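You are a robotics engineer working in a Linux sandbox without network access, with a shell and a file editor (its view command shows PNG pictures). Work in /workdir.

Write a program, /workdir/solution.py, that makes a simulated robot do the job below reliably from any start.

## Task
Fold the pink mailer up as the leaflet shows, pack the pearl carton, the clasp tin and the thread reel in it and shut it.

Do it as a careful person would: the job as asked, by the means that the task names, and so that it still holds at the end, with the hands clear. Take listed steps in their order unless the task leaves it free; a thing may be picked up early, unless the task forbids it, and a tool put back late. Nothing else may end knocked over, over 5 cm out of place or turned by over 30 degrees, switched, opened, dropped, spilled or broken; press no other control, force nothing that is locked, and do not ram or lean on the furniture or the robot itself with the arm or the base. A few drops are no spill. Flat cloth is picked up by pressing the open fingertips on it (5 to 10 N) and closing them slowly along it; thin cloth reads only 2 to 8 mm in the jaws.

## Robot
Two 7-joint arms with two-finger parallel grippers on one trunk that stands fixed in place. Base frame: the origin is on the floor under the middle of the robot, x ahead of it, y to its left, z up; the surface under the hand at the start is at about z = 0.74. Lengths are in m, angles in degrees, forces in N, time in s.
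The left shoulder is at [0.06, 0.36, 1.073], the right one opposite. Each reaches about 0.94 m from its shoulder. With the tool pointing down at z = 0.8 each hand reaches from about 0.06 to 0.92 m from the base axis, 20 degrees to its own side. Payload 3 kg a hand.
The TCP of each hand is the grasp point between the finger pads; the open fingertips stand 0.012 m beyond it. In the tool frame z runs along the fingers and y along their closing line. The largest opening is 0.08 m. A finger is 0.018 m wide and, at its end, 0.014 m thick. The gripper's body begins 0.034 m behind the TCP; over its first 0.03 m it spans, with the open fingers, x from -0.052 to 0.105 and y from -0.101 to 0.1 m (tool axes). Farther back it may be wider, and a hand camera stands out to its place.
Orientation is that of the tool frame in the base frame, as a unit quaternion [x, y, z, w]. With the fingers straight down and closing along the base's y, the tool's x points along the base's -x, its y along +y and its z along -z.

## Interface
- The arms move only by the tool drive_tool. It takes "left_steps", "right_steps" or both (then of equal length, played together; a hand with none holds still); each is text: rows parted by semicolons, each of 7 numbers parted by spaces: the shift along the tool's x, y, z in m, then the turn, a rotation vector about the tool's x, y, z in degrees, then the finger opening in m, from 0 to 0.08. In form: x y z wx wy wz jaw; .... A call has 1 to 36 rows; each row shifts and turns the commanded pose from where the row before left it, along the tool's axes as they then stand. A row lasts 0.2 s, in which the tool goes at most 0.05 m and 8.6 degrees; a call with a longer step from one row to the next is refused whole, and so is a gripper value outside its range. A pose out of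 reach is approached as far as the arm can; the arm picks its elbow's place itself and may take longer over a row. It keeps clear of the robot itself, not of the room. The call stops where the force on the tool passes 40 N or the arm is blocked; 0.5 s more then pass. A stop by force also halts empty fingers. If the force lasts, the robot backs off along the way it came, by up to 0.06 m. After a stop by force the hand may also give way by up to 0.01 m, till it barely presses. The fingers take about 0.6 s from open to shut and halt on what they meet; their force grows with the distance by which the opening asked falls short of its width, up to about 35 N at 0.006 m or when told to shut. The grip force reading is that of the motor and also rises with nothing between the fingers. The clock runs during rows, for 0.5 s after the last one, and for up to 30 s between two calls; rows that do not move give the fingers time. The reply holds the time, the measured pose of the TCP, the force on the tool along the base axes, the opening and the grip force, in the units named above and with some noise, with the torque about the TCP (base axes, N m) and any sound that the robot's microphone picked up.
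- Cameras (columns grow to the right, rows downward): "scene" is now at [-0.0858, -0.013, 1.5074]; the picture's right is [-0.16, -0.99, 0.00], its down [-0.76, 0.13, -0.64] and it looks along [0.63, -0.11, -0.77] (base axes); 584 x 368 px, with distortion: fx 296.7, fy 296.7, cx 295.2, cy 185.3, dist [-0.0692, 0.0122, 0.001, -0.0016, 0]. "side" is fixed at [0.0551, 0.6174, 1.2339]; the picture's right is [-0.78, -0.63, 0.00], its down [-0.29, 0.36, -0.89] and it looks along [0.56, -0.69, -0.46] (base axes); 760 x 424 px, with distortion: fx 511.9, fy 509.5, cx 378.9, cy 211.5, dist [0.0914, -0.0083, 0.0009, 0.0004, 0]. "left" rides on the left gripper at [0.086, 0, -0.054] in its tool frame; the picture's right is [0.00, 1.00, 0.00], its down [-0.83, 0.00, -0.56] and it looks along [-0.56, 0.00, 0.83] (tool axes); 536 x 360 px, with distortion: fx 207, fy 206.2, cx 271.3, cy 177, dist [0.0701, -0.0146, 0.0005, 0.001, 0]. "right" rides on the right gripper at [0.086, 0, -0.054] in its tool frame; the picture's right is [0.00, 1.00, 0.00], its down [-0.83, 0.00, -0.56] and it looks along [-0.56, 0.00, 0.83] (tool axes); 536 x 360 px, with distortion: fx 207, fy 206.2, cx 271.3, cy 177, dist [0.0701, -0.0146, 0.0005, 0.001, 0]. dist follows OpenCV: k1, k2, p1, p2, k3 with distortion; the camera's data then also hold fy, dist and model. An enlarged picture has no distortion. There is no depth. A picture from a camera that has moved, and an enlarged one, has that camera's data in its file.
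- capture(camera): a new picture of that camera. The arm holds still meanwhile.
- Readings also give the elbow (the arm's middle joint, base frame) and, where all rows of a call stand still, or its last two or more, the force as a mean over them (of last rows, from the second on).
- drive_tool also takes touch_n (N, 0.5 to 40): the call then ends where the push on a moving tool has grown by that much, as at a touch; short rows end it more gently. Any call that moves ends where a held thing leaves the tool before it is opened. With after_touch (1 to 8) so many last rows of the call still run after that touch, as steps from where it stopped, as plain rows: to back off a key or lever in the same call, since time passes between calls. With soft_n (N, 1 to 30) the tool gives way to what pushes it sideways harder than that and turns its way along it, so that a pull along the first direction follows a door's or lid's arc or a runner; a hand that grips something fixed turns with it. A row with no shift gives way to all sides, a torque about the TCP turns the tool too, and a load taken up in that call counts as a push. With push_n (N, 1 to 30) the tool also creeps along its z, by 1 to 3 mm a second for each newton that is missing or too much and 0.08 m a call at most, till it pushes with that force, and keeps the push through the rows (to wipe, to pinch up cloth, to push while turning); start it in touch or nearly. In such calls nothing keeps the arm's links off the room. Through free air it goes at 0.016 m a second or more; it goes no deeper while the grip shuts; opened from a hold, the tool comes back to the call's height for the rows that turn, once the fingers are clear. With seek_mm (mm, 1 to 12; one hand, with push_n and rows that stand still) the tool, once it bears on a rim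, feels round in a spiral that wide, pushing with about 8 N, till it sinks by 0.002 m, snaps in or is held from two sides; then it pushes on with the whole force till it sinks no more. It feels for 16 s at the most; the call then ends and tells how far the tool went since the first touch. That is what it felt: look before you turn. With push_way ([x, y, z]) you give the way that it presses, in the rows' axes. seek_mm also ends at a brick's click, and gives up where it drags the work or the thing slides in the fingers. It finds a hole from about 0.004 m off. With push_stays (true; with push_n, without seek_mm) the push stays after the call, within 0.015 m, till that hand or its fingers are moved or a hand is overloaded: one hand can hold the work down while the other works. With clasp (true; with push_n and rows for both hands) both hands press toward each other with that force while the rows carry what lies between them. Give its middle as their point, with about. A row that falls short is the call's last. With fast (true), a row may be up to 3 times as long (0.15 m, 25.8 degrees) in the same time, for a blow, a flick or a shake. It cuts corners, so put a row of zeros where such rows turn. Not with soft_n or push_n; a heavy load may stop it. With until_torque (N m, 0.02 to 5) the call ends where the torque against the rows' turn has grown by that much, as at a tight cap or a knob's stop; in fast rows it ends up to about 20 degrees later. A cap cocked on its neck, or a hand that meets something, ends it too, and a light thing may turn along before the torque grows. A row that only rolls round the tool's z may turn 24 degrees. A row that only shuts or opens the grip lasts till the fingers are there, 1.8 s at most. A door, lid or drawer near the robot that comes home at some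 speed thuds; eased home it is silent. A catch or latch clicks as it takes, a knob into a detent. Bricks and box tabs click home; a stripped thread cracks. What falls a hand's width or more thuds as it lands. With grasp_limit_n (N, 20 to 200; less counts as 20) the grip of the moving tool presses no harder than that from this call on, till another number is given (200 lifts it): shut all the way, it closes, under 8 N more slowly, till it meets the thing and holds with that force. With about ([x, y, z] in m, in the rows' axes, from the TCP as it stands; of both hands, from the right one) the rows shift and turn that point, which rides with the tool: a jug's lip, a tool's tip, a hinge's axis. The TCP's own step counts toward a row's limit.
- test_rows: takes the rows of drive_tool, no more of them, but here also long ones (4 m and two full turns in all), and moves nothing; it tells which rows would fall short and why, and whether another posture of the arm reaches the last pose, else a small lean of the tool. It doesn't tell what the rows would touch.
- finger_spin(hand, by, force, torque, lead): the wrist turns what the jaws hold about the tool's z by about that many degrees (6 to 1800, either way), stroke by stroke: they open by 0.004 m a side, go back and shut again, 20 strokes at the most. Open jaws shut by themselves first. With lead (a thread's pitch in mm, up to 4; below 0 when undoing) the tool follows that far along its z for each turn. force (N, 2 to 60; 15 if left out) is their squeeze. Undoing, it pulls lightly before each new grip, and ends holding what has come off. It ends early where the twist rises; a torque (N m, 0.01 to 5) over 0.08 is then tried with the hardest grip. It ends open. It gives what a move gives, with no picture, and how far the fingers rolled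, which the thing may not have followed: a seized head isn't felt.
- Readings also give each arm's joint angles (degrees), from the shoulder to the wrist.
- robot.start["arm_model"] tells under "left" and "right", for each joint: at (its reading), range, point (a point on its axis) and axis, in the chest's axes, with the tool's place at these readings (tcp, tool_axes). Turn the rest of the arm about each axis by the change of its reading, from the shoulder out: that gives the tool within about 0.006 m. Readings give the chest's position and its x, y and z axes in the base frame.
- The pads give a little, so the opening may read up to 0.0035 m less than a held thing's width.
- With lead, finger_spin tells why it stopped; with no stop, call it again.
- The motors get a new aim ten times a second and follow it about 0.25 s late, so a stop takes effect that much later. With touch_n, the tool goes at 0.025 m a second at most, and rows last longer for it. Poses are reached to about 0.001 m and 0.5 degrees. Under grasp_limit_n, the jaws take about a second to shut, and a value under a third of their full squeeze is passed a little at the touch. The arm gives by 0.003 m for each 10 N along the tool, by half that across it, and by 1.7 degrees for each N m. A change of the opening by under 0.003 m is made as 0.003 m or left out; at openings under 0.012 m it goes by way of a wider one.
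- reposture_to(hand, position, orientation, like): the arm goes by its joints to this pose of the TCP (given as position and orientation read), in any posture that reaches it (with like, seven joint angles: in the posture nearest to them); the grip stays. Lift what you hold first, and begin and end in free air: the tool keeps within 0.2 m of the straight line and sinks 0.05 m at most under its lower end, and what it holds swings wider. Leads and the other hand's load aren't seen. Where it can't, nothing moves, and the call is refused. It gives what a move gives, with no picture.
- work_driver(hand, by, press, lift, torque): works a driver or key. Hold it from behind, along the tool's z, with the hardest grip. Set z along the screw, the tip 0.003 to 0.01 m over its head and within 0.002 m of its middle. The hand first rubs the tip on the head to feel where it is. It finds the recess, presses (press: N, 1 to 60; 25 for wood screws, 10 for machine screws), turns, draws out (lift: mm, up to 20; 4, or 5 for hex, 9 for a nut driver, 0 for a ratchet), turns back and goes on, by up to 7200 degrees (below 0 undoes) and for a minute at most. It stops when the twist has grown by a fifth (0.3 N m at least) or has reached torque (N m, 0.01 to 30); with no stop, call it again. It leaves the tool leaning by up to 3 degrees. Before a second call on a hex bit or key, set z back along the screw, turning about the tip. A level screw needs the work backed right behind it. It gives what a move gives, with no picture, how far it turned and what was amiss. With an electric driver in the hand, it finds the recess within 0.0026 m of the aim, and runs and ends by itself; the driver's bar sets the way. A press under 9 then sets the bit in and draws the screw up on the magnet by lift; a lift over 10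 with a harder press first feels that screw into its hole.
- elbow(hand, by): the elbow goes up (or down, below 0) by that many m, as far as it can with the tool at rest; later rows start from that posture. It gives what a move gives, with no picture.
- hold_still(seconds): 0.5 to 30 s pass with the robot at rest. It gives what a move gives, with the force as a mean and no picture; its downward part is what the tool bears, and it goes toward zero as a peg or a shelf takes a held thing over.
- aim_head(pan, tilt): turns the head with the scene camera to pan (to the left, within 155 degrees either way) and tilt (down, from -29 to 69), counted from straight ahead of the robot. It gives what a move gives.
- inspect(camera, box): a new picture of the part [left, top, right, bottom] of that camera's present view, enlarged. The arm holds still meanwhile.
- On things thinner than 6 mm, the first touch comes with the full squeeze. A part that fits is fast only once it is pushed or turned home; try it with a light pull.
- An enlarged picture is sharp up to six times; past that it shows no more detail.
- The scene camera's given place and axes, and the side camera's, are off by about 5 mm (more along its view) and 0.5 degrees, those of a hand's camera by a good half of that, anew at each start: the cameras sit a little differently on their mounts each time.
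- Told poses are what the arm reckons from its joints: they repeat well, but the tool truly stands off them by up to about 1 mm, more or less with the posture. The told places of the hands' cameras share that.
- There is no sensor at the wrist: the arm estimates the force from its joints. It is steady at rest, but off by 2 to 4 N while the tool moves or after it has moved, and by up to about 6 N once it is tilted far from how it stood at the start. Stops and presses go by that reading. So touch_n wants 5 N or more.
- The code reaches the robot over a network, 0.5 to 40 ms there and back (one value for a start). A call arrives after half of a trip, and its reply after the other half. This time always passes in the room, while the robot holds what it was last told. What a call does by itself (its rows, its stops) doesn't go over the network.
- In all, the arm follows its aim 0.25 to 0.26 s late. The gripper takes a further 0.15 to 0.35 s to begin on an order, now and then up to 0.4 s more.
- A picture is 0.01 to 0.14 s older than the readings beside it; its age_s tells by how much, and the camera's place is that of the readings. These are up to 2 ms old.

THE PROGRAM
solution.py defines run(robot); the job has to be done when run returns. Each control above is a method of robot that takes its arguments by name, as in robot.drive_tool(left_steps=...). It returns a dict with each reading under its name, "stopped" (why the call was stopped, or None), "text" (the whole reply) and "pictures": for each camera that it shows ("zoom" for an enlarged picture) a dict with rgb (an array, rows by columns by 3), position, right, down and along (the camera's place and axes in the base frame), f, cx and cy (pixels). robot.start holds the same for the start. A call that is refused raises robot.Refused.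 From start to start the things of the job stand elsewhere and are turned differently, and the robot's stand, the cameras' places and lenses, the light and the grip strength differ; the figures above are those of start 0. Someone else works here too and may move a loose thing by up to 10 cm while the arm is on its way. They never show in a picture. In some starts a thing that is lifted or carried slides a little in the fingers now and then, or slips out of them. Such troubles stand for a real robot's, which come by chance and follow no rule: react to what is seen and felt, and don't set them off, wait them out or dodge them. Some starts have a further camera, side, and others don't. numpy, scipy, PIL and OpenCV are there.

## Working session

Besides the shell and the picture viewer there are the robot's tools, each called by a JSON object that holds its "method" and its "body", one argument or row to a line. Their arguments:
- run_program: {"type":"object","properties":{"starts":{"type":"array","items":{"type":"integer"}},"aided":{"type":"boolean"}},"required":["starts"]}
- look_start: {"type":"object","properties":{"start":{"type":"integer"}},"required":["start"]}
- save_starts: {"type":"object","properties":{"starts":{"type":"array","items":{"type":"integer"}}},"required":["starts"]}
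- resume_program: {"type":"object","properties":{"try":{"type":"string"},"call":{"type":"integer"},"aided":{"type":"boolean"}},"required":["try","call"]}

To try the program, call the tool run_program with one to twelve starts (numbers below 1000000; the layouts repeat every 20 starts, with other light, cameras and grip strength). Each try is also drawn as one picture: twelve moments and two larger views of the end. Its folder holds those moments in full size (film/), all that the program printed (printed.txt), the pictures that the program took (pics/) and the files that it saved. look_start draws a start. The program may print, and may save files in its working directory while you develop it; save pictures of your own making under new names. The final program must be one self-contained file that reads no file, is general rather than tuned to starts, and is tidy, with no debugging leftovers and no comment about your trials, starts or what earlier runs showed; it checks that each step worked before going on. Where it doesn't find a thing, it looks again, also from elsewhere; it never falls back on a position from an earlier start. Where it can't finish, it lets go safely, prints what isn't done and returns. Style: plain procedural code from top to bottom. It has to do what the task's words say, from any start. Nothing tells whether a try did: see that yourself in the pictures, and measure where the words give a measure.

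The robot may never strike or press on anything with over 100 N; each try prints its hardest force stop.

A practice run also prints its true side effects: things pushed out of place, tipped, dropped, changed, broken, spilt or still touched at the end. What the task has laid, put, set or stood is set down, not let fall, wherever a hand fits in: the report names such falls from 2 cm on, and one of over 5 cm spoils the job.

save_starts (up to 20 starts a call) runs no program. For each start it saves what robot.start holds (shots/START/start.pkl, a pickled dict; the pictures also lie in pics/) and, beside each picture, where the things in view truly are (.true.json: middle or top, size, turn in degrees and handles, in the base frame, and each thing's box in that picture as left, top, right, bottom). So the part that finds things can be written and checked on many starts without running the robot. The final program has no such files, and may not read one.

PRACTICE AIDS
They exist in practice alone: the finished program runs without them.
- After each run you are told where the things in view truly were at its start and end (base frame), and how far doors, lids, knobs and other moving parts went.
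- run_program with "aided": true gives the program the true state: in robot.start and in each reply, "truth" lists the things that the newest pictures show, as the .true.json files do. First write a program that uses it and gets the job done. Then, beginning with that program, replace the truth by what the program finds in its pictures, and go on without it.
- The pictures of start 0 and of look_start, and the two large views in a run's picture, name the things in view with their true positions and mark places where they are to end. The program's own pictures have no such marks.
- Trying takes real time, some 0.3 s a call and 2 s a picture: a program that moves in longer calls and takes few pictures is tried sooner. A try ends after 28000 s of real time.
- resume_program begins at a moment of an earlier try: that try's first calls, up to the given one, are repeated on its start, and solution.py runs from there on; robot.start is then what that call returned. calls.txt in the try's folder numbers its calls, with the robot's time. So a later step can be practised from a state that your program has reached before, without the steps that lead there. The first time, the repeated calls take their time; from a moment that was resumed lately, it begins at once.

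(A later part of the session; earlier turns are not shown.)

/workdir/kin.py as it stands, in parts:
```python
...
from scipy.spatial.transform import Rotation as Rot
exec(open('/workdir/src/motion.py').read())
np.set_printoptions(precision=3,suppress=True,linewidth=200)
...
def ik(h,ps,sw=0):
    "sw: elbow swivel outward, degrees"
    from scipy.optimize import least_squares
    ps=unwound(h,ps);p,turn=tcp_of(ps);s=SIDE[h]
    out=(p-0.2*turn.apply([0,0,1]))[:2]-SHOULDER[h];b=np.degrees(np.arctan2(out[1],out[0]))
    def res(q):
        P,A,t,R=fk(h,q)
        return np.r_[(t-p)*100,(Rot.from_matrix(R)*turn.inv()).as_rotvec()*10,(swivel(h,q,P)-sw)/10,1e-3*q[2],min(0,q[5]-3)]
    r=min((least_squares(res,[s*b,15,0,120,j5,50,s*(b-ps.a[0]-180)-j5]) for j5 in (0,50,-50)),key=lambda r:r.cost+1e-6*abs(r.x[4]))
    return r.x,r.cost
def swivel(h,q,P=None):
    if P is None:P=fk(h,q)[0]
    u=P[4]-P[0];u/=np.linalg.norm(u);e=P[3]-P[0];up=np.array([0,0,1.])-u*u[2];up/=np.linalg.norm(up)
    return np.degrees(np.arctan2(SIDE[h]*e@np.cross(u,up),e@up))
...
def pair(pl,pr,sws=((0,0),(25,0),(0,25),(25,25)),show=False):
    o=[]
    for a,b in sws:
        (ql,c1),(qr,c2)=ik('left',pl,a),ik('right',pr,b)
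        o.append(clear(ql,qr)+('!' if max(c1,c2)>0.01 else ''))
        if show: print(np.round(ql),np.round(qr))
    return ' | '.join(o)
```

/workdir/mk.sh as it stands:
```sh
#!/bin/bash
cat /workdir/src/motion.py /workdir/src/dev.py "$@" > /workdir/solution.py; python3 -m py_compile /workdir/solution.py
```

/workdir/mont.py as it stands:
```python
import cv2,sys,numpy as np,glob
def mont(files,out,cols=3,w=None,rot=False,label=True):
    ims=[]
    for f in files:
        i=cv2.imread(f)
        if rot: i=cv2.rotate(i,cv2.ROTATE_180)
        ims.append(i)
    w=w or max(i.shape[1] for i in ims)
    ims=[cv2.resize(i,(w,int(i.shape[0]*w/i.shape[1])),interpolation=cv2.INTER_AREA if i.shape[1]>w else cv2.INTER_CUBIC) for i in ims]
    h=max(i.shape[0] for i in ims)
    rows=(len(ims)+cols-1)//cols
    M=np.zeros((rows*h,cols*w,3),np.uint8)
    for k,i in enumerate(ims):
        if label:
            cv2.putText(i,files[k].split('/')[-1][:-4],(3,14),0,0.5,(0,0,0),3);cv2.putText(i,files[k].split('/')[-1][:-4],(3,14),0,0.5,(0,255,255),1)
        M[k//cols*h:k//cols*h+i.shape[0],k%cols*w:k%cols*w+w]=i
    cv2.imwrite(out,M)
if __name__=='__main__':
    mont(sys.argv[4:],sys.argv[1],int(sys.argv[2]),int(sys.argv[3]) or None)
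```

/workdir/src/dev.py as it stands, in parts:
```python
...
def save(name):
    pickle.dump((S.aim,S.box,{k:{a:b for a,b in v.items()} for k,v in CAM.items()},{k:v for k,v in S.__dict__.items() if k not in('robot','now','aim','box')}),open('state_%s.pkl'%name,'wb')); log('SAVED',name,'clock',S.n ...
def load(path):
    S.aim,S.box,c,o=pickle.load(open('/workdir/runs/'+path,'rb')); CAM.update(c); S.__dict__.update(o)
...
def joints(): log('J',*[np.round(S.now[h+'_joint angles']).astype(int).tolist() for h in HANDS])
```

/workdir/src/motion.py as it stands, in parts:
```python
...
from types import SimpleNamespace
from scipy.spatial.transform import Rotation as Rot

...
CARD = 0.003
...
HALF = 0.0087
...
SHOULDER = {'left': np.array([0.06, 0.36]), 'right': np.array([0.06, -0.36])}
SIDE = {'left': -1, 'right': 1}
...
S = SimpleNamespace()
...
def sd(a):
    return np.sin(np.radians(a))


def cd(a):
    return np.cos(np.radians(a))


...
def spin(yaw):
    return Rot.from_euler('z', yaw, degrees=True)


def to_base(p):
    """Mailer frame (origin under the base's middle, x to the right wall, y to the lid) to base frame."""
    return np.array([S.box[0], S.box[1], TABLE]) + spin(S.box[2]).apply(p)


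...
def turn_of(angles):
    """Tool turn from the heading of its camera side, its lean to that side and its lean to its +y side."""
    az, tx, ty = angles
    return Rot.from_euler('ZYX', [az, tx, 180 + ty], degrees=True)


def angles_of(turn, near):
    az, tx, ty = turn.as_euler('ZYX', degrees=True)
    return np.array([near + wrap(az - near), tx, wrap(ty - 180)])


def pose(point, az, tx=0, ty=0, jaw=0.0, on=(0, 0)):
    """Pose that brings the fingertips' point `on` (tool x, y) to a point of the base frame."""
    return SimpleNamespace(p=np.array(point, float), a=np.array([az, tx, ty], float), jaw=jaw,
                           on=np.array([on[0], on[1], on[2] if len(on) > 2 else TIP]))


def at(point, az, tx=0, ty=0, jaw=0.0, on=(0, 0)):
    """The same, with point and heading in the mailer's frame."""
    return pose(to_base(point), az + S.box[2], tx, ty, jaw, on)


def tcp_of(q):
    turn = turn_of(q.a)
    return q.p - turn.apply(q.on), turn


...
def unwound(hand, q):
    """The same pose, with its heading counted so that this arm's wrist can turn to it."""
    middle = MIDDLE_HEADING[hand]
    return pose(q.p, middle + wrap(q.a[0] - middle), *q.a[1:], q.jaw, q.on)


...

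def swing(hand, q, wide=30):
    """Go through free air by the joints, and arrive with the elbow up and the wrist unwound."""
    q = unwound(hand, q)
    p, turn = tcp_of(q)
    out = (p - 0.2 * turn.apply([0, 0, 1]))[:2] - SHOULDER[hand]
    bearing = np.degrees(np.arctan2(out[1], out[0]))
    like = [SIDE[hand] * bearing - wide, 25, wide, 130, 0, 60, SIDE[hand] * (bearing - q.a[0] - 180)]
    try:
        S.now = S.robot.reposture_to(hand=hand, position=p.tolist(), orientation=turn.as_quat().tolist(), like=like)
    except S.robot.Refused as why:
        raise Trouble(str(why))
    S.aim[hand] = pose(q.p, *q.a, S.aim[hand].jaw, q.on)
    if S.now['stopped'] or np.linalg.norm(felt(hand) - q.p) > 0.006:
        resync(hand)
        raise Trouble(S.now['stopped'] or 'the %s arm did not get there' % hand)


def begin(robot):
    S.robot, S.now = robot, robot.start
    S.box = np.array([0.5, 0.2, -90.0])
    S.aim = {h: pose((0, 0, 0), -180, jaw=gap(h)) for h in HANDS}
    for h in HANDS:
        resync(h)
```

```bash
cd /workdir && python3 - <<'E'
s=open('src/motion.py').read()
s=s.replace("from scipy.spatial.transform import Rotation as Rot","from scipy.optimize import least_squares\nfrom scipy.spatial.transform import Rotation as Rot")
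i=s.index("def swing"); j=s.index("    try:\n        S.now = S.robot.reposture_to")
s=s[:i]+'''def arm_at(hand, joints):
    """Where the joints' axes and the tool stand at these joint angles."""
    model = S.model[hand]
    turn, shift, points = np.eye(3), np.array(S.now['chest position']), []
    for point, axis, angle in zip(model['point'], model['axis'], np.radians(np.subtract(joints, model['at']))):
        points.append(turn @ point + shift)
        turn = turn @ Rot.from_rotvec(np.multiply(axis, angle)).as_matrix()
        shift = points[-1] - turn @ point
    return np.array(points), turn @ model['tcp'] + shift, Rot.from_matrix(turn @ np.transpose(model['tool_axes']))


def posture(hand, q, wide):
    """Joint angles for a pose, with the forearm hardly twisted and the elbow swung outward by about `wide` degrees."""
    p, turn = tcp_of(q)
    low, high = np.transpose(S.model[hand]['range'])

    def misfit(joints):
        points, tcp, axes = arm_at(hand, joints)
        span, elbow = points[4] - points[0], points[3] - points[0]
        out = np.cross(span, [0, 0, 1]) / np.linalg.norm(span[:2])
        swivel = np.degrees(np.arctan2(SIDE[hand] * elbow @ out, elbow @ np.cross(out, span) / np.linalg.norm(span)))
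        return [*(tcp - p) * 500, *(axes * turn.inv()).as_rotvec() * 100, (swivel - wide) / 15, joints[4] / 45, joints[2] / 200]

    bearing = np.degrees(np.arctan2(*(p[:2] - SHOULDER[hand])[::-1]))
    guess = [SIDE[hand] * bearing - wide, 25, wide, 130, 0, 40, SIDE[hand] * (bearing - q.a[0] - 180)]
    return least_squares(misfit, np.clip(guess, low + 10, high - 10), bounds=(low + 8, high - 8)).x


def swing(hand, q, wide=20):
    """Go through free air by the joints, and arrive with the elbow clear of the other arm and the wrist unwound."""
    q = unwound(hand, q)
    p, turn = tcp_of(q)
    like = posture(hand, q, wide).tolist()
'''+s[j:]
s=s.replace("S.robot, S.now = robot, robot.start","S.robot, S.now, S.model = robot, robot.start, robot.start['arm_model']")
open('src/motion.py','w').write(s)
s=open('kin.py').read()
i=s.index("def ik("); j=s.index("def swivel")
s=s[:i]+'''S.model=M; S.now={'chest position':[0,0,1.073]}
def ik(h,ps,sw=0):
    ps=unwound(h,ps); q=posture(h,ps,sw); return q,np.linalg.norm(arm_at(h,q)[1]-tcp_of(ps)[0])*5
'''+s[j:]
open('kin.py','w').write(s)
s=open('src/dev.py').read()
s=s.replace("if k not in('robot','now','aim','box')","if k not in('robot','now','aim','box','model')")
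s=s.replace("    begin(robot)\n","    if 'arm_model' not in robot.start: robot.start['arm_model']=pickle.load(open('/workdir/shots/0/start.pkl','rb'))['arm_model']\n    begin(robot)\n")
open('src/dev.py','w').write(s)
E
cat > /tmp/t.py <<'E'
import sys; sys.path.insert(0,'/workdir')
from kin import *
sw=((20,20),(35,0),(35,35))
for X0 in (0.33,0.48):
  S.box=np.array([X0,0.16,-90.])
  for xh,ty in ((.04,0),(.02,-15)): print(X0,'B',xh,ty,pair(at((xh,-.007,.003),90,26,on=(HALF,0)),at((.04,-.041,.049),-90,23,ty,on=(-HALF,0)),sws=sw,show=ty<0))
  S.box=np.array([X0-.01,0.21,-90.])
  print(X0,'A',pair(at((-.05,.085,0),90,24,on=(HALF,0)),at((.04,-.017,.113),0,0,-5),sws=sw))
  print(X0,'C',pair(at((.02,-.013,.06),90,32,on=(-HALF,0)),at((.151,0,0),0,28,on=(HALF,0)),sws=sw,show=True))
sw=((20,20),(35,35))
for Y0 in (0.2,):
  S.box=np.array([0.49,Y0,-90.]); print('Y0',Y0)
  for s,(H,W) in ((1,('left','right')),(-1,('right','left'))):
    def P(a,b,**k):
        d={H:a,W:b}; return pair(d['left'],d['right'],sws=sw,**k)
    hd=lambda a: a if s>0 else 180-a
    h=at((-.04*s,-.054,.042),hd(180),25)
    print(W,'front ear',P(h,at((.065*s,-.008,.035),hd(-30),38),show=True))
    print(W,'back ear',P(h,at((.065*s,.012,.04),hd(-50),40)))
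    print(W,'pass1',P(h,at((.1*s,-.03,.115),hd(0),17)))
    print(W,'pass2 top',P(h,at((.1*s,0,.11),-90)))
    print(W,'pass2 low',P(h,at((.102*s,0,.065),-90)))
    print(W,'straddle',P(h,at((.08*s,0,.03),-90)))
E
python3 /tmp/t.py
```

```text
0.33 B 0.04 0 6 w6-w7 | 10 w6-w7 | 9 w6-w7
[ -12.   27.   40.  150.   -9.   33. -143.] [103.  33. -24. 140.  41. -12.  40.]
[ -28.   37.   52.  149.  -31.   37. -127.] [105.  33. -29. 142.  23. -11.  56.]
[ -28.   37.   52.  149.  -31.   37. -127.] [101.  33. -21. 138.  51. -12.  30.]
0.33 B 0.02 -15 20 w6-w7 | 27 block-hand | 27 block-hand
0.33 A -10 w6-w7 | 9 w6-w7 | 9 w6-w7
[ -37.   22.   58.  152.   -8.   46. -149.] [ 19.  40.  31. 145.  -5. -20. -44.]
[ -50.   34.   67.  151.  -26.   50. -136.] [ 31.  37.  13. 142. -37. -22. -12.]
[ -50.   34.   67.  151.  -26.   50. -136.] [ 13.  43.  41. 145.  17. -20. -66.]
0.33 C 24 hand-block | 24 hand-block | 24 hand-block
0.48 B 0.04 0 4 bulge-w7 | 6 w6-w7 | 5 w6-w7
[  -7.   37.   30.  124.  -11.   48. -149.] [ 74.  36. -16. 129.  22.  -9.  37.]
[ -23.   45.   45.  123.  -28.   52. -137.] [ 74.  36. -18. 129.  10.  -9.  49.]
[ -23.   45.   45.  123.  -28.   52. -137.] [ 74.  36. -15. 128.  28.  -8.  32.]
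0.48 B 0.02 -15 16 w6-w7 | 26 w6-w7 | 26 w6-w7
0.48 A -19 bulge-w7 | -4 w6-w7 | -4 w6-w7
[ -18.   32.   36.  125.  -10.   60. -154.] [  6.  46.  35. 127.   2.  -1. -63.]
[ -34.   42.   52.  124.  -24.   64. -143.] [  32.   39.   16.  119.   70.   11. -115.]
[ -34.   42.   52.  124.  -24.   64. -143.] [  6.  46.  35. 127.  -2.  -1. -60.]
0.48 C 24 hand-block | 24 hand-block | 24 hand-block
Y0 0.2
[-54.  29.  57. 158.   6.   5. -96.] [ 27.  46.  23. 123.   9. -23. -31.]
[-57.  31.  56. 158.  -8.   6. -86.] [ 19.  50.  37. 121.  31. -25. -57.]
right front ear 75 block-hand | 75 block-hand
right back ear 42 block-hand | 42 block-hand
right pass1 115 block-fing | 115 block-fing
right pass2 top 54 block-hand | 54 block-hand
right pass2 low 41 block-hand | 41 block-hand
right straddle 18 hand-hand | 18 hand-hand
[ -37.   27.   44.  144.  107.   14. -165.] [ 24.  42.  28. 119.  -1.   5. -46.]
[-62.  46.  51. 157. -12. -16. -71.] [ 17.  45.  32. 118. -23.   6. -29.]
left front ear 75 hand-block | 75 hand-block
left back ear 47 hand-block! | 47 hand-block!
left pass1 115 fing-block | 115 fing-block
left pass2 top 54 hand-block | 54 hand-block
left pass2 low 41 hand-block | 41 hand-block
left straddle 18 hand-hand | 18 hand-hand
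```

```bash
cd /workdir; ls; cat mk.sh last.sh; cat src/motion.py
```

```text
__pycache__
exp
kin.py
last.sh
lib.py
mk.sh
mont.py
parts.py
pics
runs
shots
solution.py
src
start0
tl.py
topview.py
tv.py
#!/bin/bash
cat /workdir/src/motion.py /workdir/src/dev.py "$@" > /workdir/solution.py; python3 -m py_compile /workdir/solution.py
#!/bin/bash
R=$(ls -dt /workdir/runs/* | head -1); echo $R
cat $R/log.txt 2>/dev/null
grep SAVED $R/log.txt | while read a n b t; do awk -v t=$t -v n=$n '($2-t)<0.051 && ($2-t)>-0.051 {c=$1} END{print "state",n,"= call",c}' $R/calls.txt; done
F=$(ls $R/pics/*zoom.png 2>/dev/null| tail -${3:-12}); [ -n "$F" ] && python3 /workdir/mont.py /workdir/pics/a.png ${1:-3} ${2:-560} $F
import numpy as np
import cv2
from types import SimpleNamespace
from scipy.optimize import least_squares
from scipy.spatial.transform import Rotation as Rot

TABLE = 0.74
CARD = 0.003
TIP = 0.012
HALF = 0.0087
HANDS = ('left', 'right')
SHOULDER = {'left': np.array([0.06, 0.36]), 'right': np.array([0.06, -0.36])}
SIDE = {'left': -1, 'right': 1}
MIDDLE_HEADING = {'left': -240, 'right': -90}
S = SimpleNamespace()


class Trouble(Exception):
    pass


def sd(a):
    return np.sin(np.radians(a))


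def cd(a):
    return np.cos(np.radians(a))


def wrap(a):
    return (a + 180) % 360 - 180


def spin(yaw):
    return Rot.from_euler('z', yaw, degrees=True)


def to_base(p):
    """Mailer frame (origin under the base's middle, x to the right wall, y to the lid) to base frame."""
    return np.array([S.box[0], S.box[1], TABLE]) + spin(S.box[2]).apply(p)


def to_box(p):
    return spin(-S.box[2]).apply(np.asarray(p) - [S.box[0], S.box[1], TABLE])


def turn_of(angles):
    """Tool turn from the heading of its camera side, its lean to that side and its lean to its +y side."""
    az, tx, ty = angles
    return Rot.from_euler('ZYX', [az, tx, 180 + ty], degrees=True)


def angles_of(turn, near):
    az, tx, ty = turn.as_euler('ZYX', degrees=True)
    return np.array([near + wrap(az - near), tx, wrap(ty - 180)])


def pose(point, az, tx=0, ty=0, jaw=0.0, on=(0, 0)):
    """Pose that brings the fingertips' point `on` (tool x, y) to a point of the base frame."""
    return SimpleNamespace(p=np.array(point, float), a=np.array([az, tx, ty], float), jaw=jaw,
                           on=np.array([on[0], on[1], on[2] if len(on) > 2 else TIP]))


def at(point, az, tx=0, ty=0, jaw=0.0, on=(0, 0)):
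    """The same, with point and heading in the mailer's frame."""
    return pose(to_base(point), az + S.box[2], tx, ty, jaw, on)


def tcp_of(q):
    turn = turn_of(q.a)
    return q.p - turn.apply(q.on), turn


def measured(hand):
    return np.array(S.now[hand + '_position']), Rot.from_quat(S.now[hand + '_orientation'])


def felt(hand):
    """Where the point of the last pose truly stands, in the base frame."""
    p, turn = measured(hand)
    return p + turn.apply(S.aim[hand].on)


def gap(hand):
    return S.now[hand + '_finger_gap']


def resync(hand):
    p, turn = measured(hand)
    old = S.aim[hand]
    S.aim[hand] = pose(p + turn.apply(old.on), *angles_of(turn, old.a[0]), old.jaw, old.on)


def shifted(hand, by=(0, 0, 0), jaw=None):
    """The hand's present pose, shifted in the mailer's frame."""
    q = S.aim[hand]
    return pose(q.p + spin(S.box[2]).apply(by), *q.a, q.jaw if jaw is None else jaw, q.on)


def seen_from(q, on):
    return pose(q.p + turn_of(q.a).apply(on - q.on), *q.a, q.jaw, on)


def unwound(hand, q):
    """The same pose, with its heading counted so that this arm's wrist can turn to it."""
    middle = MIDDLE_HEADING[hand]
    return pose(q.p, middle + wrap(q.a[0] - middle), *q.a[1:], q.jaw, q.on)


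def between(a, b, f):
    return pose(a.p + (b.p - a.p) * f, *(a.a + (b.a - a.a) * f), a.jaw + (b.jaw - a.jaw) * f, b.on)


def rows_of(a, poses):
    rows = []
    p, turn = tcp_of(a)
    for q in poses:
        p2, turn2 = tcp_of(q)
        step = [*turn.inv().apply(p2 - p), *(turn.inv() * turn2).as_rotvec(degrees=True), np.clip(q.jaw, 0, 0.08)]
        rows.append(' '.join('%.6f' % v for v in step))
        p, turn = p2, turn2
    return ';'.join(rows)


def go(ways, v=0.03, w=7, rest=0, **options):
    """Drive one or both hands through their lists of poses; v (m) and w (degrees) are the most per row."""
    ways = {h: way if isinstance(way, list) else [way] for h, way in ways.items()}
    last = {h: S.aim[h] for h in ways}
    plan = {h: [] for h in ways}
    for i in range(max(map(len, ways.values()))):
        goal = {h: unwound(h, way[min(i, len(way) - 1)]) for h, way in ways.items()}
        last = {h: seen_from(last[h], goal[h].on) for h in ways}
        n = max(max(np.linalg.norm(goal[h].p - last[h].p) / v, np.abs(goal[h].a - last[h].a).sum() / w) for h in ways)
        n = int(n + 0.999) or 1
        for h in ways:
            plan[h] += [between(last[h], goal[h], k / n) for k in range(1, n + 1)]
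        last = goal
    for h in ways:
        plan[h] += [last[h]] * rest
    for k in range(0, len(plan[h]), 36):
        steps = {h + '_steps': rows_of(S.aim[h], plan[h][k:k + 36]) for h in ways}
        S.now = S.robot.drive_tool(**steps, **options)
        for h in ways:
            S.aim[h] = plan[h][k:k + 36][-1]
        short = [line for line in S.now['text'].split('\n') if 'out of reach' in line]
        short += ['the %s hand fell short' % h for h in ways if np.linalg.norm(felt(h) - S.aim[h].p) > 0.011]
        if S.now['stopped'] or short:
            for h in ways:
                resync(h)
            raise Trouble(S.now['stopped'] or short[0])


def trim(*hands):
    """In free air, draw the reckoned pose toward the measured one, so that small errors don't add up."""
    for hand in hands:
        S.aim[hand].p += 0.5 * (felt(hand) - S.aim[hand].p)


def travel(ways, **options):
    go(ways, **options)
    trim(*ways)


def arm_at(hand, joints):
    """Where the joints' axes and the tool stand at these joint angles."""
    model = S.model[hand]
    turn, shift, points = np.eye(3), np.array(S.now['chest position']), []
    for point, axis, angle in zip(model['point'], model['axis'], np.radians(np.subtract(joints, model['at']))):
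        points.append(turn @ point + shift)
        turn = turn @ Rot.from_rotvec(np.multiply(axis, angle)).as_matrix()
        shift = points[-1] - turn @ point
    return np.array(points), turn @ model['tcp'] + shift, Rot.from_matrix(turn @ np.transpose(model['tool_axes']))


def posture(hand, q, wide):
    """Joint angles for a pose, with the forearm hardly twisted and the elbow swung outward by about `wide` degrees."""
    p, turn = tcp_of(q)
    low, high = np.transpose(S.model[hand]['range'])

    def misfit(joints):
        points, tcp, axes = arm_at(hand, joints)
        span, elbow = points[4] - points[0], points[3] - points[0]
        out = np.cross(span, [0, 0, 1]) / np.linalg.norm(span[:2])
        swivel = np.degrees(np.arctan2(SIDE[hand] * elbow @ out, elbow @ np.cross(out, span) / np.linalg.norm(span)))
        return [*(tcp - p) * 500, *(axes * turn.inv()).as_rotvec() * 100, (swivel - wide) / 15, joints[4] / 45, joints[2] / 200]

    bearing = np.degrees(np.arctan2(*(p[:2] - SHOULDER[hand])[::-1]))
    guess = [SIDE[hand] * bearing - wide, 25, wide, 130, 0, 40, SIDE[hand] * (bearing - q.a[0] - 180)]
    return least_squares(misfit, np.clip(guess, low + 10, high - 10), bounds=(low + 8, high - 8)).x


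def swing(hand, q, wide=20):
    """Go through free air by the joints, and arrive with the elbow clear of the other arm and the wrist unwound."""
    q = unwound(hand, q)
    p, turn = tcp_of(q)
    like = posture(hand, q, wide).tolist()
    try:
        S.now = S.robot.reposture_to(hand=hand, position=p.tolist(), orientation=turn.as_quat().tolist(), like=like)
    except S.robot.Refused as why:
        raise Trouble(str(why))
    S.aim[hand] = pose(q.p, *q.a, S.aim[hand].jaw, q.on)
    if S.now['stopped'] or np.linalg.norm(felt(hand) - q.p) > 0.006:
        resync(hand)
        raise Trouble(S.now['stopped'] or 'the %s arm did not get there' % hand)


def begin(robot):
    S.robot, S.now, S.model = robot, robot.start, robot.start['arm_model']
    S.box = np.array([0.5, 0.2, -90.0])
    S.aim = {h: pose((0, 0, 0), -180, jaw=gap(h)) for h in HANDS}
    for h in HANDS:
        resync(h)
```

```bash
cd /workdir; cat src/place.py; cat src/fold.py
```

```text
PIVOT = np.array([0, 0.045, 0])
DRAG_SPOTS = np.array([(x, y, 0) for x, y in (
    (0, 0), (0, -0.08), (0, 0.08), (0, 0.14), (0, 0.2), (-0.06, 0), (0.06, 0), (-0.12, 0), (0.12, 0), (-0.18, 0), (0.18, 0),
    (-0.07, -0.085), (0.07, -0.085), (-0.07, 0.085), (0.07, 0.085), (-0.06, 0.18), (0.06, 0.18))])


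def spots_at(pivot, yaw):
    return np.array([*pivot, TABLE]) + spin(yaw).apply(DRAG_SPOTS - PIVOT)


def drag_stroke(pivot, yaw):
    """Slide the flat blank under two fingertip corners, till its pivot point and heading are as given."""
    start = to_base(PIVOT)[:2]
    steps = np.linspace(0, 1, 6)
    path = np.array([spots_at(start + f * (pivot - start), S.box[2] + f * (yaw - S.box[2])) for f in steps])
    risk = {}
    for h in HANDS:
        reach = np.linalg.norm(path[:, :, :2] - SHOULDER[h], axis=2)
        risk[h] = np.max([0.36 - reach, reach - 0.76, S.edge + 0.04 - path[:, :, 0], 0 * reach], axis=(0, 1))
    apart = (path[:, :, None, 1] - path[:, None, :, 1]).min(axis=0)
    score = np.minimum(apart, 0.24) - 10 * (risk['left'][:, None] + risk['right'][None, :])
    spot = dict(zip(HANDS, np.unravel_index(score.argmax(), score.shape)))
    side = {'left': 1, 'right': -1}
    corner = lambda h, k, z: pose(path[k, spot[h]] + [0, 0, z], 90 * side[h], 14, 14 * side[h], 0, (HALF, 0.012 * side[h]))
    travel({h: corner(h, 0, 0.06) for h in HANDS}, v=0.045, w=8)
    go({h: corner(h, 0, 0.007) for h in HANDS}, v=0.012)
    go({h: corner(h, 0, 0) for h in HANDS}, v=0.003)
    go({h: [corner(h, k, 0) for k in range(1, len(steps))] for h in HANDS}, v=0.018)
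    status('drag')
    unpress(*HANDS, by=0.06)


def place_blank(pivot, yaw):
    for stroke in range(10):
        find_blank()
        shift, turn = pivot - to_base(PIVOT)[:2], wrap(yaw - S.box[2])
        if np.linalg.norm(shift) < 0.015 and abs(turn) < 4:
            return
        if np.linalg.norm(shift) > 0.04:
            turn = 0
        turn /= np.ceil(abs(turn) / 50 + 1e-6)
        drag_stroke(pivot, S.box[2] + turn)
    raise Trouble('the blank could not be slid into place')

WALL = 0.063


def press(hand, x, y, az, tx=0, ty=0, jaw=0.0, on=(0, 0), over=0.004):
    """Come down on the flat card and press it to the table."""
    travel({hand: at((x, y, 0.03), az, tx, ty, jaw, on)})
    go({hand: at((x, y, 0.007), az, tx, ty, jaw, on)}, v=0.008)
    go({hand: at((x, y, CARD - over), az, tx, ty, jaw, on)}, v=0.003)


def unpress(*hands, by=0.03):
    go({h: [shifted(h, (0, 0, 0.008)), shifted(h, (0, 0, by))] for h in hands}, v=0.012)


def feel_table(hand):
    """Touch the table under the hand and tell at what height it is felt."""
    low = shifted(hand)
    low.p[2] = TABLE - 0.002
    go({hand: low}, v=0.002, rest=1)
    return felt(hand)[2] - TABLE


def outer_face(r, angle):
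    """How far out from its crease and how high a point of a raised panel's outer face stands."""
    return r * cd(angle) + CARD / 2 * sd(angle), r * sd(angle) + CARD / 2 * (1 - cd(angle))


def raise_front_wall():
    """The wall hangs over the table's edge: a slanted finger takes it from below and bends it well past upright."""
    x = 0.05
    finger = lambda out, z, lean, up=0: at((x, -0.054 - out, z), -90, lean, on=(-HALF, 0, TIP - up))
    lean = lambda a: np.interp(a, (30, 90), (18, 23))
    arc = lambda a: finger(*outer_face(0.05, a), lean(a)) if a > 75 else finger(*outer_face(WALL - 0.002, a), lean(a), 0.013)
    holder = dict(az=90, tx=26, jaw=0.04, on=(HALF, 0))
    swing('left', at((x - 0.01, 0.02, 0.12), **holder))
    swing('right', finger(WALL + 0.02, 0.1, 18))
    press('left', x - 0.01, -0.01, over=0.004, **holder)
    go({'right': [finger(WALL + 0.02, 0, 18, 0.013), finger(WALL + 0.004, 0, 18, 0.013)]}, v=0.015)
    go({'right': [arc(a) for a in range(0, 111, 10)]}, v=0.006, rest=10)
    status('a110'); joints()
    go({'right': [arc(a) for a in range(100, 69, -10)] + [finger(0.045, 0.045, 18), finger(0.05, 0.1, 18)]}, v=0.012)
    unpress('left', by=0.1)


def park(*hands):
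    for h in hands:
        swing(h, pose((0.5, {'left': 0.6, 'right': -0.25}[h], 0.95), MIDDLE_HEADING[h]))


def on_front(hand, angle=90, r=0.044, jaw=0.0, by=(0, 0, 0)):
    """The fingers astride the front wall, which stands at this angle."""
    s = SIDE[hand]
    return at(np.add((0.04 * s, -0.054 - r * cd(angle), CARD / 2 + r * sd(angle)), by), 90 - 90 * s, 0, s * (90 - angle), jaw)


def take_front(hand, angle, r):
    """Pinch the front wall, which leans out at this angle, and set it upright; tells how high up it is held."""
    lean = max(angle, 72)
    low = r * sd(angle) / sd(lean)
    ahead = (0, low * cd(lean) - r * cd(angle), 0)
    swing(hand, on_front(hand, lean, 0.12, 0.06, ahead))
    go({hand: on_front(hand, lean, 0.09, 0.06, ahead)}, v=0.01)
    go({hand: on_front(hand, lean, low, 0.06, ahead)}, v=0.015)
    go({hand: [on_front(hand, lean, low, 0.02, ahead), on_front(hand, lean, r, 0.012)]}, v=0.003)
    go({hand: on_front(hand, lean, r)}, rest=4)
    go({hand: on_front(hand, 90, r)}, w=4, rest=2)
    status('up', hand[0])
    return felt(hand)[2] - TABLE - CARD / 2 + (felt(hand)[2] - S.aim[hand].p[2]) * 0.3 - 0.002


def leave_front(hand, r, angle=80):
    go({hand: on_front(hand, angle, r)}, w=4)
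    go({hand: on_front(hand, angle, r, 0.05)}, rest=3)
    go({hand: on_front(hand, angle, 0.09, 0.05)})


def set_front_crease():
    """Card springs back, so the wall is held well past upright for a while."""
    for angle, r, most, rest in ((52, 0.028, 116, 10), (66, 0.046, 129, 70)):
        r = take_front('right', angle, r)
        go({'right': on_front('right', most, r)}, w=3, rest=rest)
        status('most', 'r')
        leave_front('right', r)
        status('rest', 'r')


def slide_by_front(hand, r, box):
    """Take the mailer along by its front wall."""
    start = S.box.copy()
    way = []
    for f in np.linspace(0, 1, 6)[1:]:
        S.box = start + f * (np.array(box) - start)
        way.append(on_front(hand, 88, r, by=(0, 0, 0.002)))
    go({hand: way + [on_front(hand, 88, r)]}, v=0.015)


def start_back_crease(r):
    """With the back wall held flat, the base is tilted up; laid down again, it leaves the lid standing off the table."""
    def tilted(b, jaw=0):
        return on_front('right', 88 + 0.15 * b, r, jaw, (0, 0.108 * (1 - cd(b)), 0.108 * sd(b)))
    swing('left', at((-0.05, 0.1, 0.12), 90, 24, on=(HALF, 0)))
    press('left', -0.05, 0.085, 90, 24, 0, 0.04, (HALF, 0), over=0.004)
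    go({'right': [tilted(b) for b in range(0, 49, 8)]}, v=0.006, rest=15)
    status('tilt'); joints()
    go({'right': [tilted(b) for b in (40, 32, 24, 18)]}, v=0.008)
    go({'right': tilted(18, 0.04)}, rest=3)
    go({'right': shifted('right', (0, 0, 0.08))})
    unpress('left', by=0.14)
    status('free')
    swing('right', at((0.17, 0.0, 0.14), 0, 28, on=(HALF, 0)))
    go({'right': at((0.151, -0.003, 0.05), 0, 28, on=(HALF, 0))})
    go({'right': at((0.151, -0.003, 0.0), 0, 28, on=(HALF, 0))}, v=0.004)
    status('down')


def raise_lid():
    """A slanted finger takes the lid by its far edge and bends the back wall well past upright."""
    def finger(r, angle, up=0):
        out, z = outer_face(r, angle)
        return at((0.02, 0.054 + out, z), 90, np.interp(angle, (20, 70), (22, 32)), on=(-HALF, 0, TIP - up))
    swing('left', finger(0.28, 35, 0.02))
    go({'left': [finger(0.245, 7, 0.02), finger(0.222, 8, 0.02)]}, v=0.015)
    go({'left': [finger(0.222, a, 0.02) for a in range(12, 62, 7)] + [finger(0.2, a) for a in (70, 80, 90, 100)]}, v=0.012)
    status('a100')
    for r, a in ((0.17, 106), (0.13, 110), (0.09, 114), (0.09, 125), (0.09, 133), (0.09, 139)):
        go({'left': finger(r, a)}, v=0.01)
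        status('a%d' % a, 'l')
    shot('side', (0, 0.0, 0.05), 0.25)
    go({'left': finger(0.09, 139)}, rest=70)
    go({'left': [finger(0.09, a) for a in (125, 112)] + [finger(0.2, 108)] + [finger(0.2, a) for a in (98, 88, 78, 68)] + [finger(0.28, 66)]}, v=0.012)
    status('back')
    unpress('right', by=0.1)
    status('free')
    shot('side', (0, 0.0, 0.08), 0.3)
```

```bash
cd /workdir; cat src/dev.py; cat exp/g0.py exp/g1.py; cat kin.py
```

```text
import pickle, traceback
np.set_printoptions(precision=1, suppress=True, linewidth=200)
def log(*a):
    with open('log.txt','a') as f: print(*a,file=f)
def truth():
    t=S.now.get('truth',[])
    return {x['name']:x for x in (t['things'] if isinstance(t,dict) else t)}
SEEN={}
def part(n): return truth().get('pink mailer '+n)
def ang(n):
    t=part(n); return t['now'] if t else float('nan')
def true_box():
    m=truth()['pink mailer']; yaw=m['yaw']
    return np.array([m['centre'][0],m['centre'][1],yaw],float)
def angs():
    T=truth(); o=[]
    for n,t in T.items():
        if 'moves' in t and abs(t['now'])>1.5: o.append(''.join(w[0] for w in n.split()[2:]).upper()+'=%.0f'%t['now'])
    m=T.get('pink mailer')
    if m: o.append('M(%.0f %.0f %.0f y%.0f t%s)'%(*to_box(m['centre'])*1000,wrap(m['yaw']-S.box[2]),m['tilt']))
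    return ' '.join(sorted(o))
def status(tag='',hands='lr'):
    s='%-8s'%tag
    for h in HANDS:
        if h[0] in hands:
            s+=' %s[%.1f %.1f %.1f] F[%.0f %.0f %.0f]'%(h[0],*to_box(felt(h))*1000,*spin(-S.box[2]).apply(S.now[h+'_contact_force']))
            if gap(h)>0.0005: s+=' g%.1f'%(gap(h)*1000)
    ex=[l for l in S.now['text'].split('\n') if l and not l.startswith(('clock','left_','right_','chest','head pan','left joints allow','right joints allow','stopped in','stops so far'))]
    log(s,angs(),' / '.join(ex)[:200])
def proj(cam,P):
    d=np.atleast_2d(P)-cam['position']; z=d@cam['along']; x=d@cam['right']/z; y=d@cam['down']/z
    if 'dist' in cam:
        k1,k2,p1,p2,k3=cam['dist']; r2=x*x+y*y; f=1+r2*(k1+r2*(k2+r2*k3))
        x,y=x*f+2*p1*x*y+p2*(r2+2*x*x),y*f+p1*(r2+2*y*y)+2*p2*x*y
    return np.c_[cam['f']*x+cam['cx'],cam.get('fy',cam['f'])*y+cam['cy']]
CAM={}
def shot(cam,p=None,r=0.2):
    if p is None or cam not in CAM or cam in HANDS:
        r_=S.robot.capture(camera=cam); CAM[cam]=r_['pictures'][cam]; S.now=dict(S.now,truth=r_.get('truth',[]))
        if p is None: return CAM[cam]
    c=CAM[cam]; P=to_base(p); u=proj(c,P)[0]; s=c['f']*r/((P-c['position'])@c['along']); h,w=c['rgb'].shape[:2]
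    box=[int(max(0,u[0]-s)),int(max(0,u[1]-s*h/w)),int(min(w,u[0]+s)),int(min(h,u[1]+s*h/w))]
    r_=S.robot.inspect(camera=cam,box=box); return r_['pictures']['zoom']
def save(name):
    pickle.dump((S.aim,S.box,{k:{a:b for a,b in v.items()} for k,v in CAM.items()},{k:v for k,v in S.__dict__.items() if k not in('robot','now','aim','box','model')}),open('state_%s.pkl'%name,'wb')); log('SAVED',name,'clock',S.now['clock'])
def load(path):
    S.aim,S.box,c,o=pickle.load(open('/workdir/runs/'+path,'rb')); CAM.update(c); S.__dict__.update(o)
def run(robot):
    if 'arm_model' not in robot.start: robot.start['arm_model']=pickle.load(open('/workdir/shots/0/start.pkl','rb'))['arm_model']
    begin(robot)
    for k in ('scene','side'):
        if k in robot.start.get('pictures',{}): CAM[k]=robot.start['pictures'][k]
    try: job()
    except Trouble as e:
        log('TROUBLE',str(e)[:220],[f.name+':%d'%f.lineno for f in traceback.extract_tb(e.__traceback__)][1:-1]); status('abort'); joints(); shot('side',(0,0,0.05),0.3); shot('scene',(0,0,0.05),0.3)
    except Exception:
        log(traceback.format_exc()[-600:])
import re
def probe(ways):
    ways={h:[unwound(h,q) for q in (w if isinstance(w,list) else [w])] for h,w in ways.items()}
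    n=max(map(len,ways.values())); ways={h:w+[w[-1]]*(n-len(w)) for h,w in ways.items()}
    try: t=S.robot.test_rows(**{h+'_steps':rows_of(S.aim[h],w) for h,w in ways.items()})['text']
    except S.robot.Refused as e: return 'REFUSED '+str(e)[:100]
    t=' / '.join(l for l in t.split('\n') if l and not l.startswith(('clock','left_','right_','chest','head pan','left joints allow','right joints allow')))
    for a,b in (('the arm would meet','meets'),(' degrees','d'),('short by ',''),(' hand',''),('would fall short','short'),('approached as far as the arm can','')): t=t.replace(a,b)
    return t[:260]
_go=go
def go(ways,*a,**k):
    try: _go(ways,*a,**k)
    except Trouble as e:
        if 'fell short' in str(e) or 'out of reach' in str(e):
            log('PROBE',probe({h:(w[-1] if isinstance(w,list) else w) for h,w in ways.items()}),*[np.round(S.now[h+'_joint angles']) for h in ways])
        raise
_swing=swing
def swing(h,q,*a,**k):
    _swing(h,q,*a,**k); log('swing',h,np.round(S.now[h+'_joint angles']),'err',(felt(h)-q.p)*1000)
def joints(): log('J',*[np.round(S.now[h+'_joint angles']).astype(int).tolist() for h in HANDS])
def find_blank():
    if 'pink mailer' not in truth(): shot('scene')
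    S.box=true_box()
def job():
    load('041_start0/state_placed.pkl'); joints()
    raise_front_wall(); park('left'); find_blank()
    set_front_crease()
    r=take_front('right',76,0.032)
    slide_by_front('right',r,(S.edge+0.075,0.21,-90)); status('slid'); save('slid')
    start_back_crease(r); save('started')
    raise_lid(); save('lid')
import numpy as np,pickle
from scipy.spatial.transform import Rotation as Rot
exec(open('/workdir/src/motion.py').read())
np.set_printoptions(precision=3,suppress=True,linewidth=200)
M=pickle.load(open('/workdir/shots/0/start.pkl','rb'))['arm_model']
def fk(h,q):
    m=M[h]; R=np.eye(3); t=np.array([0,0,1.073]); P=[];A=[]
    for i in range(7):
        p=np.array(m['point'][i]);a=np.array(m['axis'][i]);P.append(R@p+t);A.append(R@a)
        r=Rot.from_rotvec(a*np.radians(q[i]-m['at'][i])).as_matrix()
        t=t+R@(p-r@p);R=R@r
    return np.array(P),np.array(A),R@np.array(m['tcp'])+t,R@np.array(m['tool_axes']).T
S.model=M; S.now={'chest position':[0,0,1.073]}
def ik(h,ps,sw=0):
    ps=unwound(h,ps); q=posture(h,ps,sw); return q,np.linalg.norm(arm_at(h,q)[1]-tcp_of(ps)[0])*5
def swivel(h,q,P=None):
    if P is None:P=fk(h,q)[0]
    u=P[4]-P[0];u/=np.linalg.norm(u);e=P[3]-P[0];up=np.array([0,0,1.])-u*u[2];up/=np.linalg.norm(up)
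    return np.degrees(np.arctan2(SIDE[h]*e@np.cross(u,up),e@up))
def caps(h,q):
    P,A,t,R=fk(h,q);x,y,z=R.T;b=A[5]*SIDE[h];f=P[4]-P[3];f/=np.linalg.norm(f)
    return {'upper':(P[0],P[3],.065),'fore':(P[3],P[4]-.2*f,.06),'bulge':(P[4]-.16*f+.06*b,P[4]+.08*b,.048),'w6':(P[4]+.08*b,P[4],.05),'w7':(t-.25*z,t-.12*z,.048),
      'hand':(t-.065*z-.073*y,t-.065*z+.073*y,.031),'cam':(t-.065*z+.088*x,t-.1*z+.04*x,.02),'block':(t-.07*z-.033*x,t-.075*z-.033*x,.02),'fing':(t,t-.04*z,.015)}
def segd(a,b):
    s=np.linspace(0,1,25)[:,None];U=a[0]+s*(a[1]-a[0]);V=b[0]+s*(b[1]-b[0])
    return np.linalg.norm(U[:,None]-V[None],axis=2).min()-a[2]-b[2]
def clear(ql,qr):
    L,R=caps('left',ql),caps('right',qr)
    d=sorted((segd(a,b),i,j) for i,a in L.items() for j,b in R.items())
    return '%.0f %s-%s'%(d[0][0]*1000,d[0][1],d[0][2])
def pair(pl,pr,sws=((0,0),(25,0),(0,25),(25,25)),show=False):
    o=[]
    for a,b in sws:
        (ql,c1),(qr,c2)=ik('left',pl,a),ik('right',pr,b)
        o.append(clear(ql,qr)+('!' if max(c1,c2)>0.01 else ''))
        if show: print(np.round(ql),np.round(qr))
    return ' | '.join(o)
```

```bash
cd /workdir; python3 - <<'E'
import re
s=open('src/motion.py').read()
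s=s.replace('''def seen_from(q, on):''','''def turned(q, about, by):
    """A pose turned about a point of the mailer's frame, by a rotation vector (degrees) in that frame."""
    turn, centre = Rot.from_rotvec(spin(S.box[2]).apply(by), degrees=True), to_base(about)
    return pose(centre + turn.apply(q.p - centre), *angles_of(turn * turn_of(q.a), q.a[0]), q.jaw, q.on)


def seen_from(q, on):''')
open('src/motion.py','w').write(s)
E
cat > /tmp/t.py <<'E'
exec(open('/workdir/kin.py').read())
def pinch(h,angle,r,lean,x=0.04):
    s=SIDE[h]
    q=at((x*s,-0.054,CARD/2+r),90-90*s,lean)
    return turned(q,(0,-0.054,CARD/2),(90-angle,0,0))
def tilted(h,b,r,lean):
    q=pinch(h,88+0.15*b,r,lean); q.p=q.p+spin(S.box[2]).apply((0,0.108*(1-cd(b)),0.108*sd(b))); return q
for X,Y in ((0.32,0.2),(0.37,0.2),(0.47,0.2),(0.32,0.15),(0.47,0.15),(0.37,0.3)):
    S.box=np.array([X,Y,-90.])
    for lean in (15,25):
      for ty in (0,):
        print(X,Y,lean,ty,[pair(at((-0.05,0.085,0),90,24,ty,0.04,(HALF,0)),tilted('right',b,0.036,lean),sws=((20,20),(35,20))) for b in (0,48)])
E
python3 /tmp/t.py
```

```text
0.32 0.2 15 0 ['46 hand-hand | 46 hand-hand', '16 w6-w7 | 39 w6-w7']
0.32 0.2 25 0 ['49 hand-hand | 49 hand-hand', '33 w6-block | 52 w6-block']
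0.37 0.2 15 0 ['46 hand-hand | 46 hand-hand', '14 w6-w7 | 34 w6-w7']
0.37 0.2 25 0 ['49 hand-hand | 49 hand-hand', '31 w6-block | 47 w6-block']
0.47 0.2 15 0 ['46 hand-hand | 46 hand-hand', '9 w6-w7 | 23 w6-w7']
0.47 0.2 25 0 ['49 hand-hand | 49 hand-hand', '26 w6-hand | 39 w6-block']
0.32 0.15 15 0 ['46 hand-hand | 46 hand-hand', '21 w6-w7 | 46 w6-block']
0.32 0.15 25 0 ['49 hand-hand | 49 hand-hand', '37 w6-block | 58 w6-block']
0.47 0.15 15 0 ['46 hand-hand | 46 hand-hand', '13 w6-w7 | 28 w6-w7']
0.47 0.15 25 0 ['49 hand-hand | 49 hand-hand', '31 w6-hand | 43 w6-block']
0.37 0.3 15 0 ['46 hand-hand | 46 hand-hand', '6 w6-w7 | 21 w6-w7']
0.37 0.3 25 0 ['49 hand-hand | 49 hand-hand', '20 w6-hand | 37 w6-block']
```

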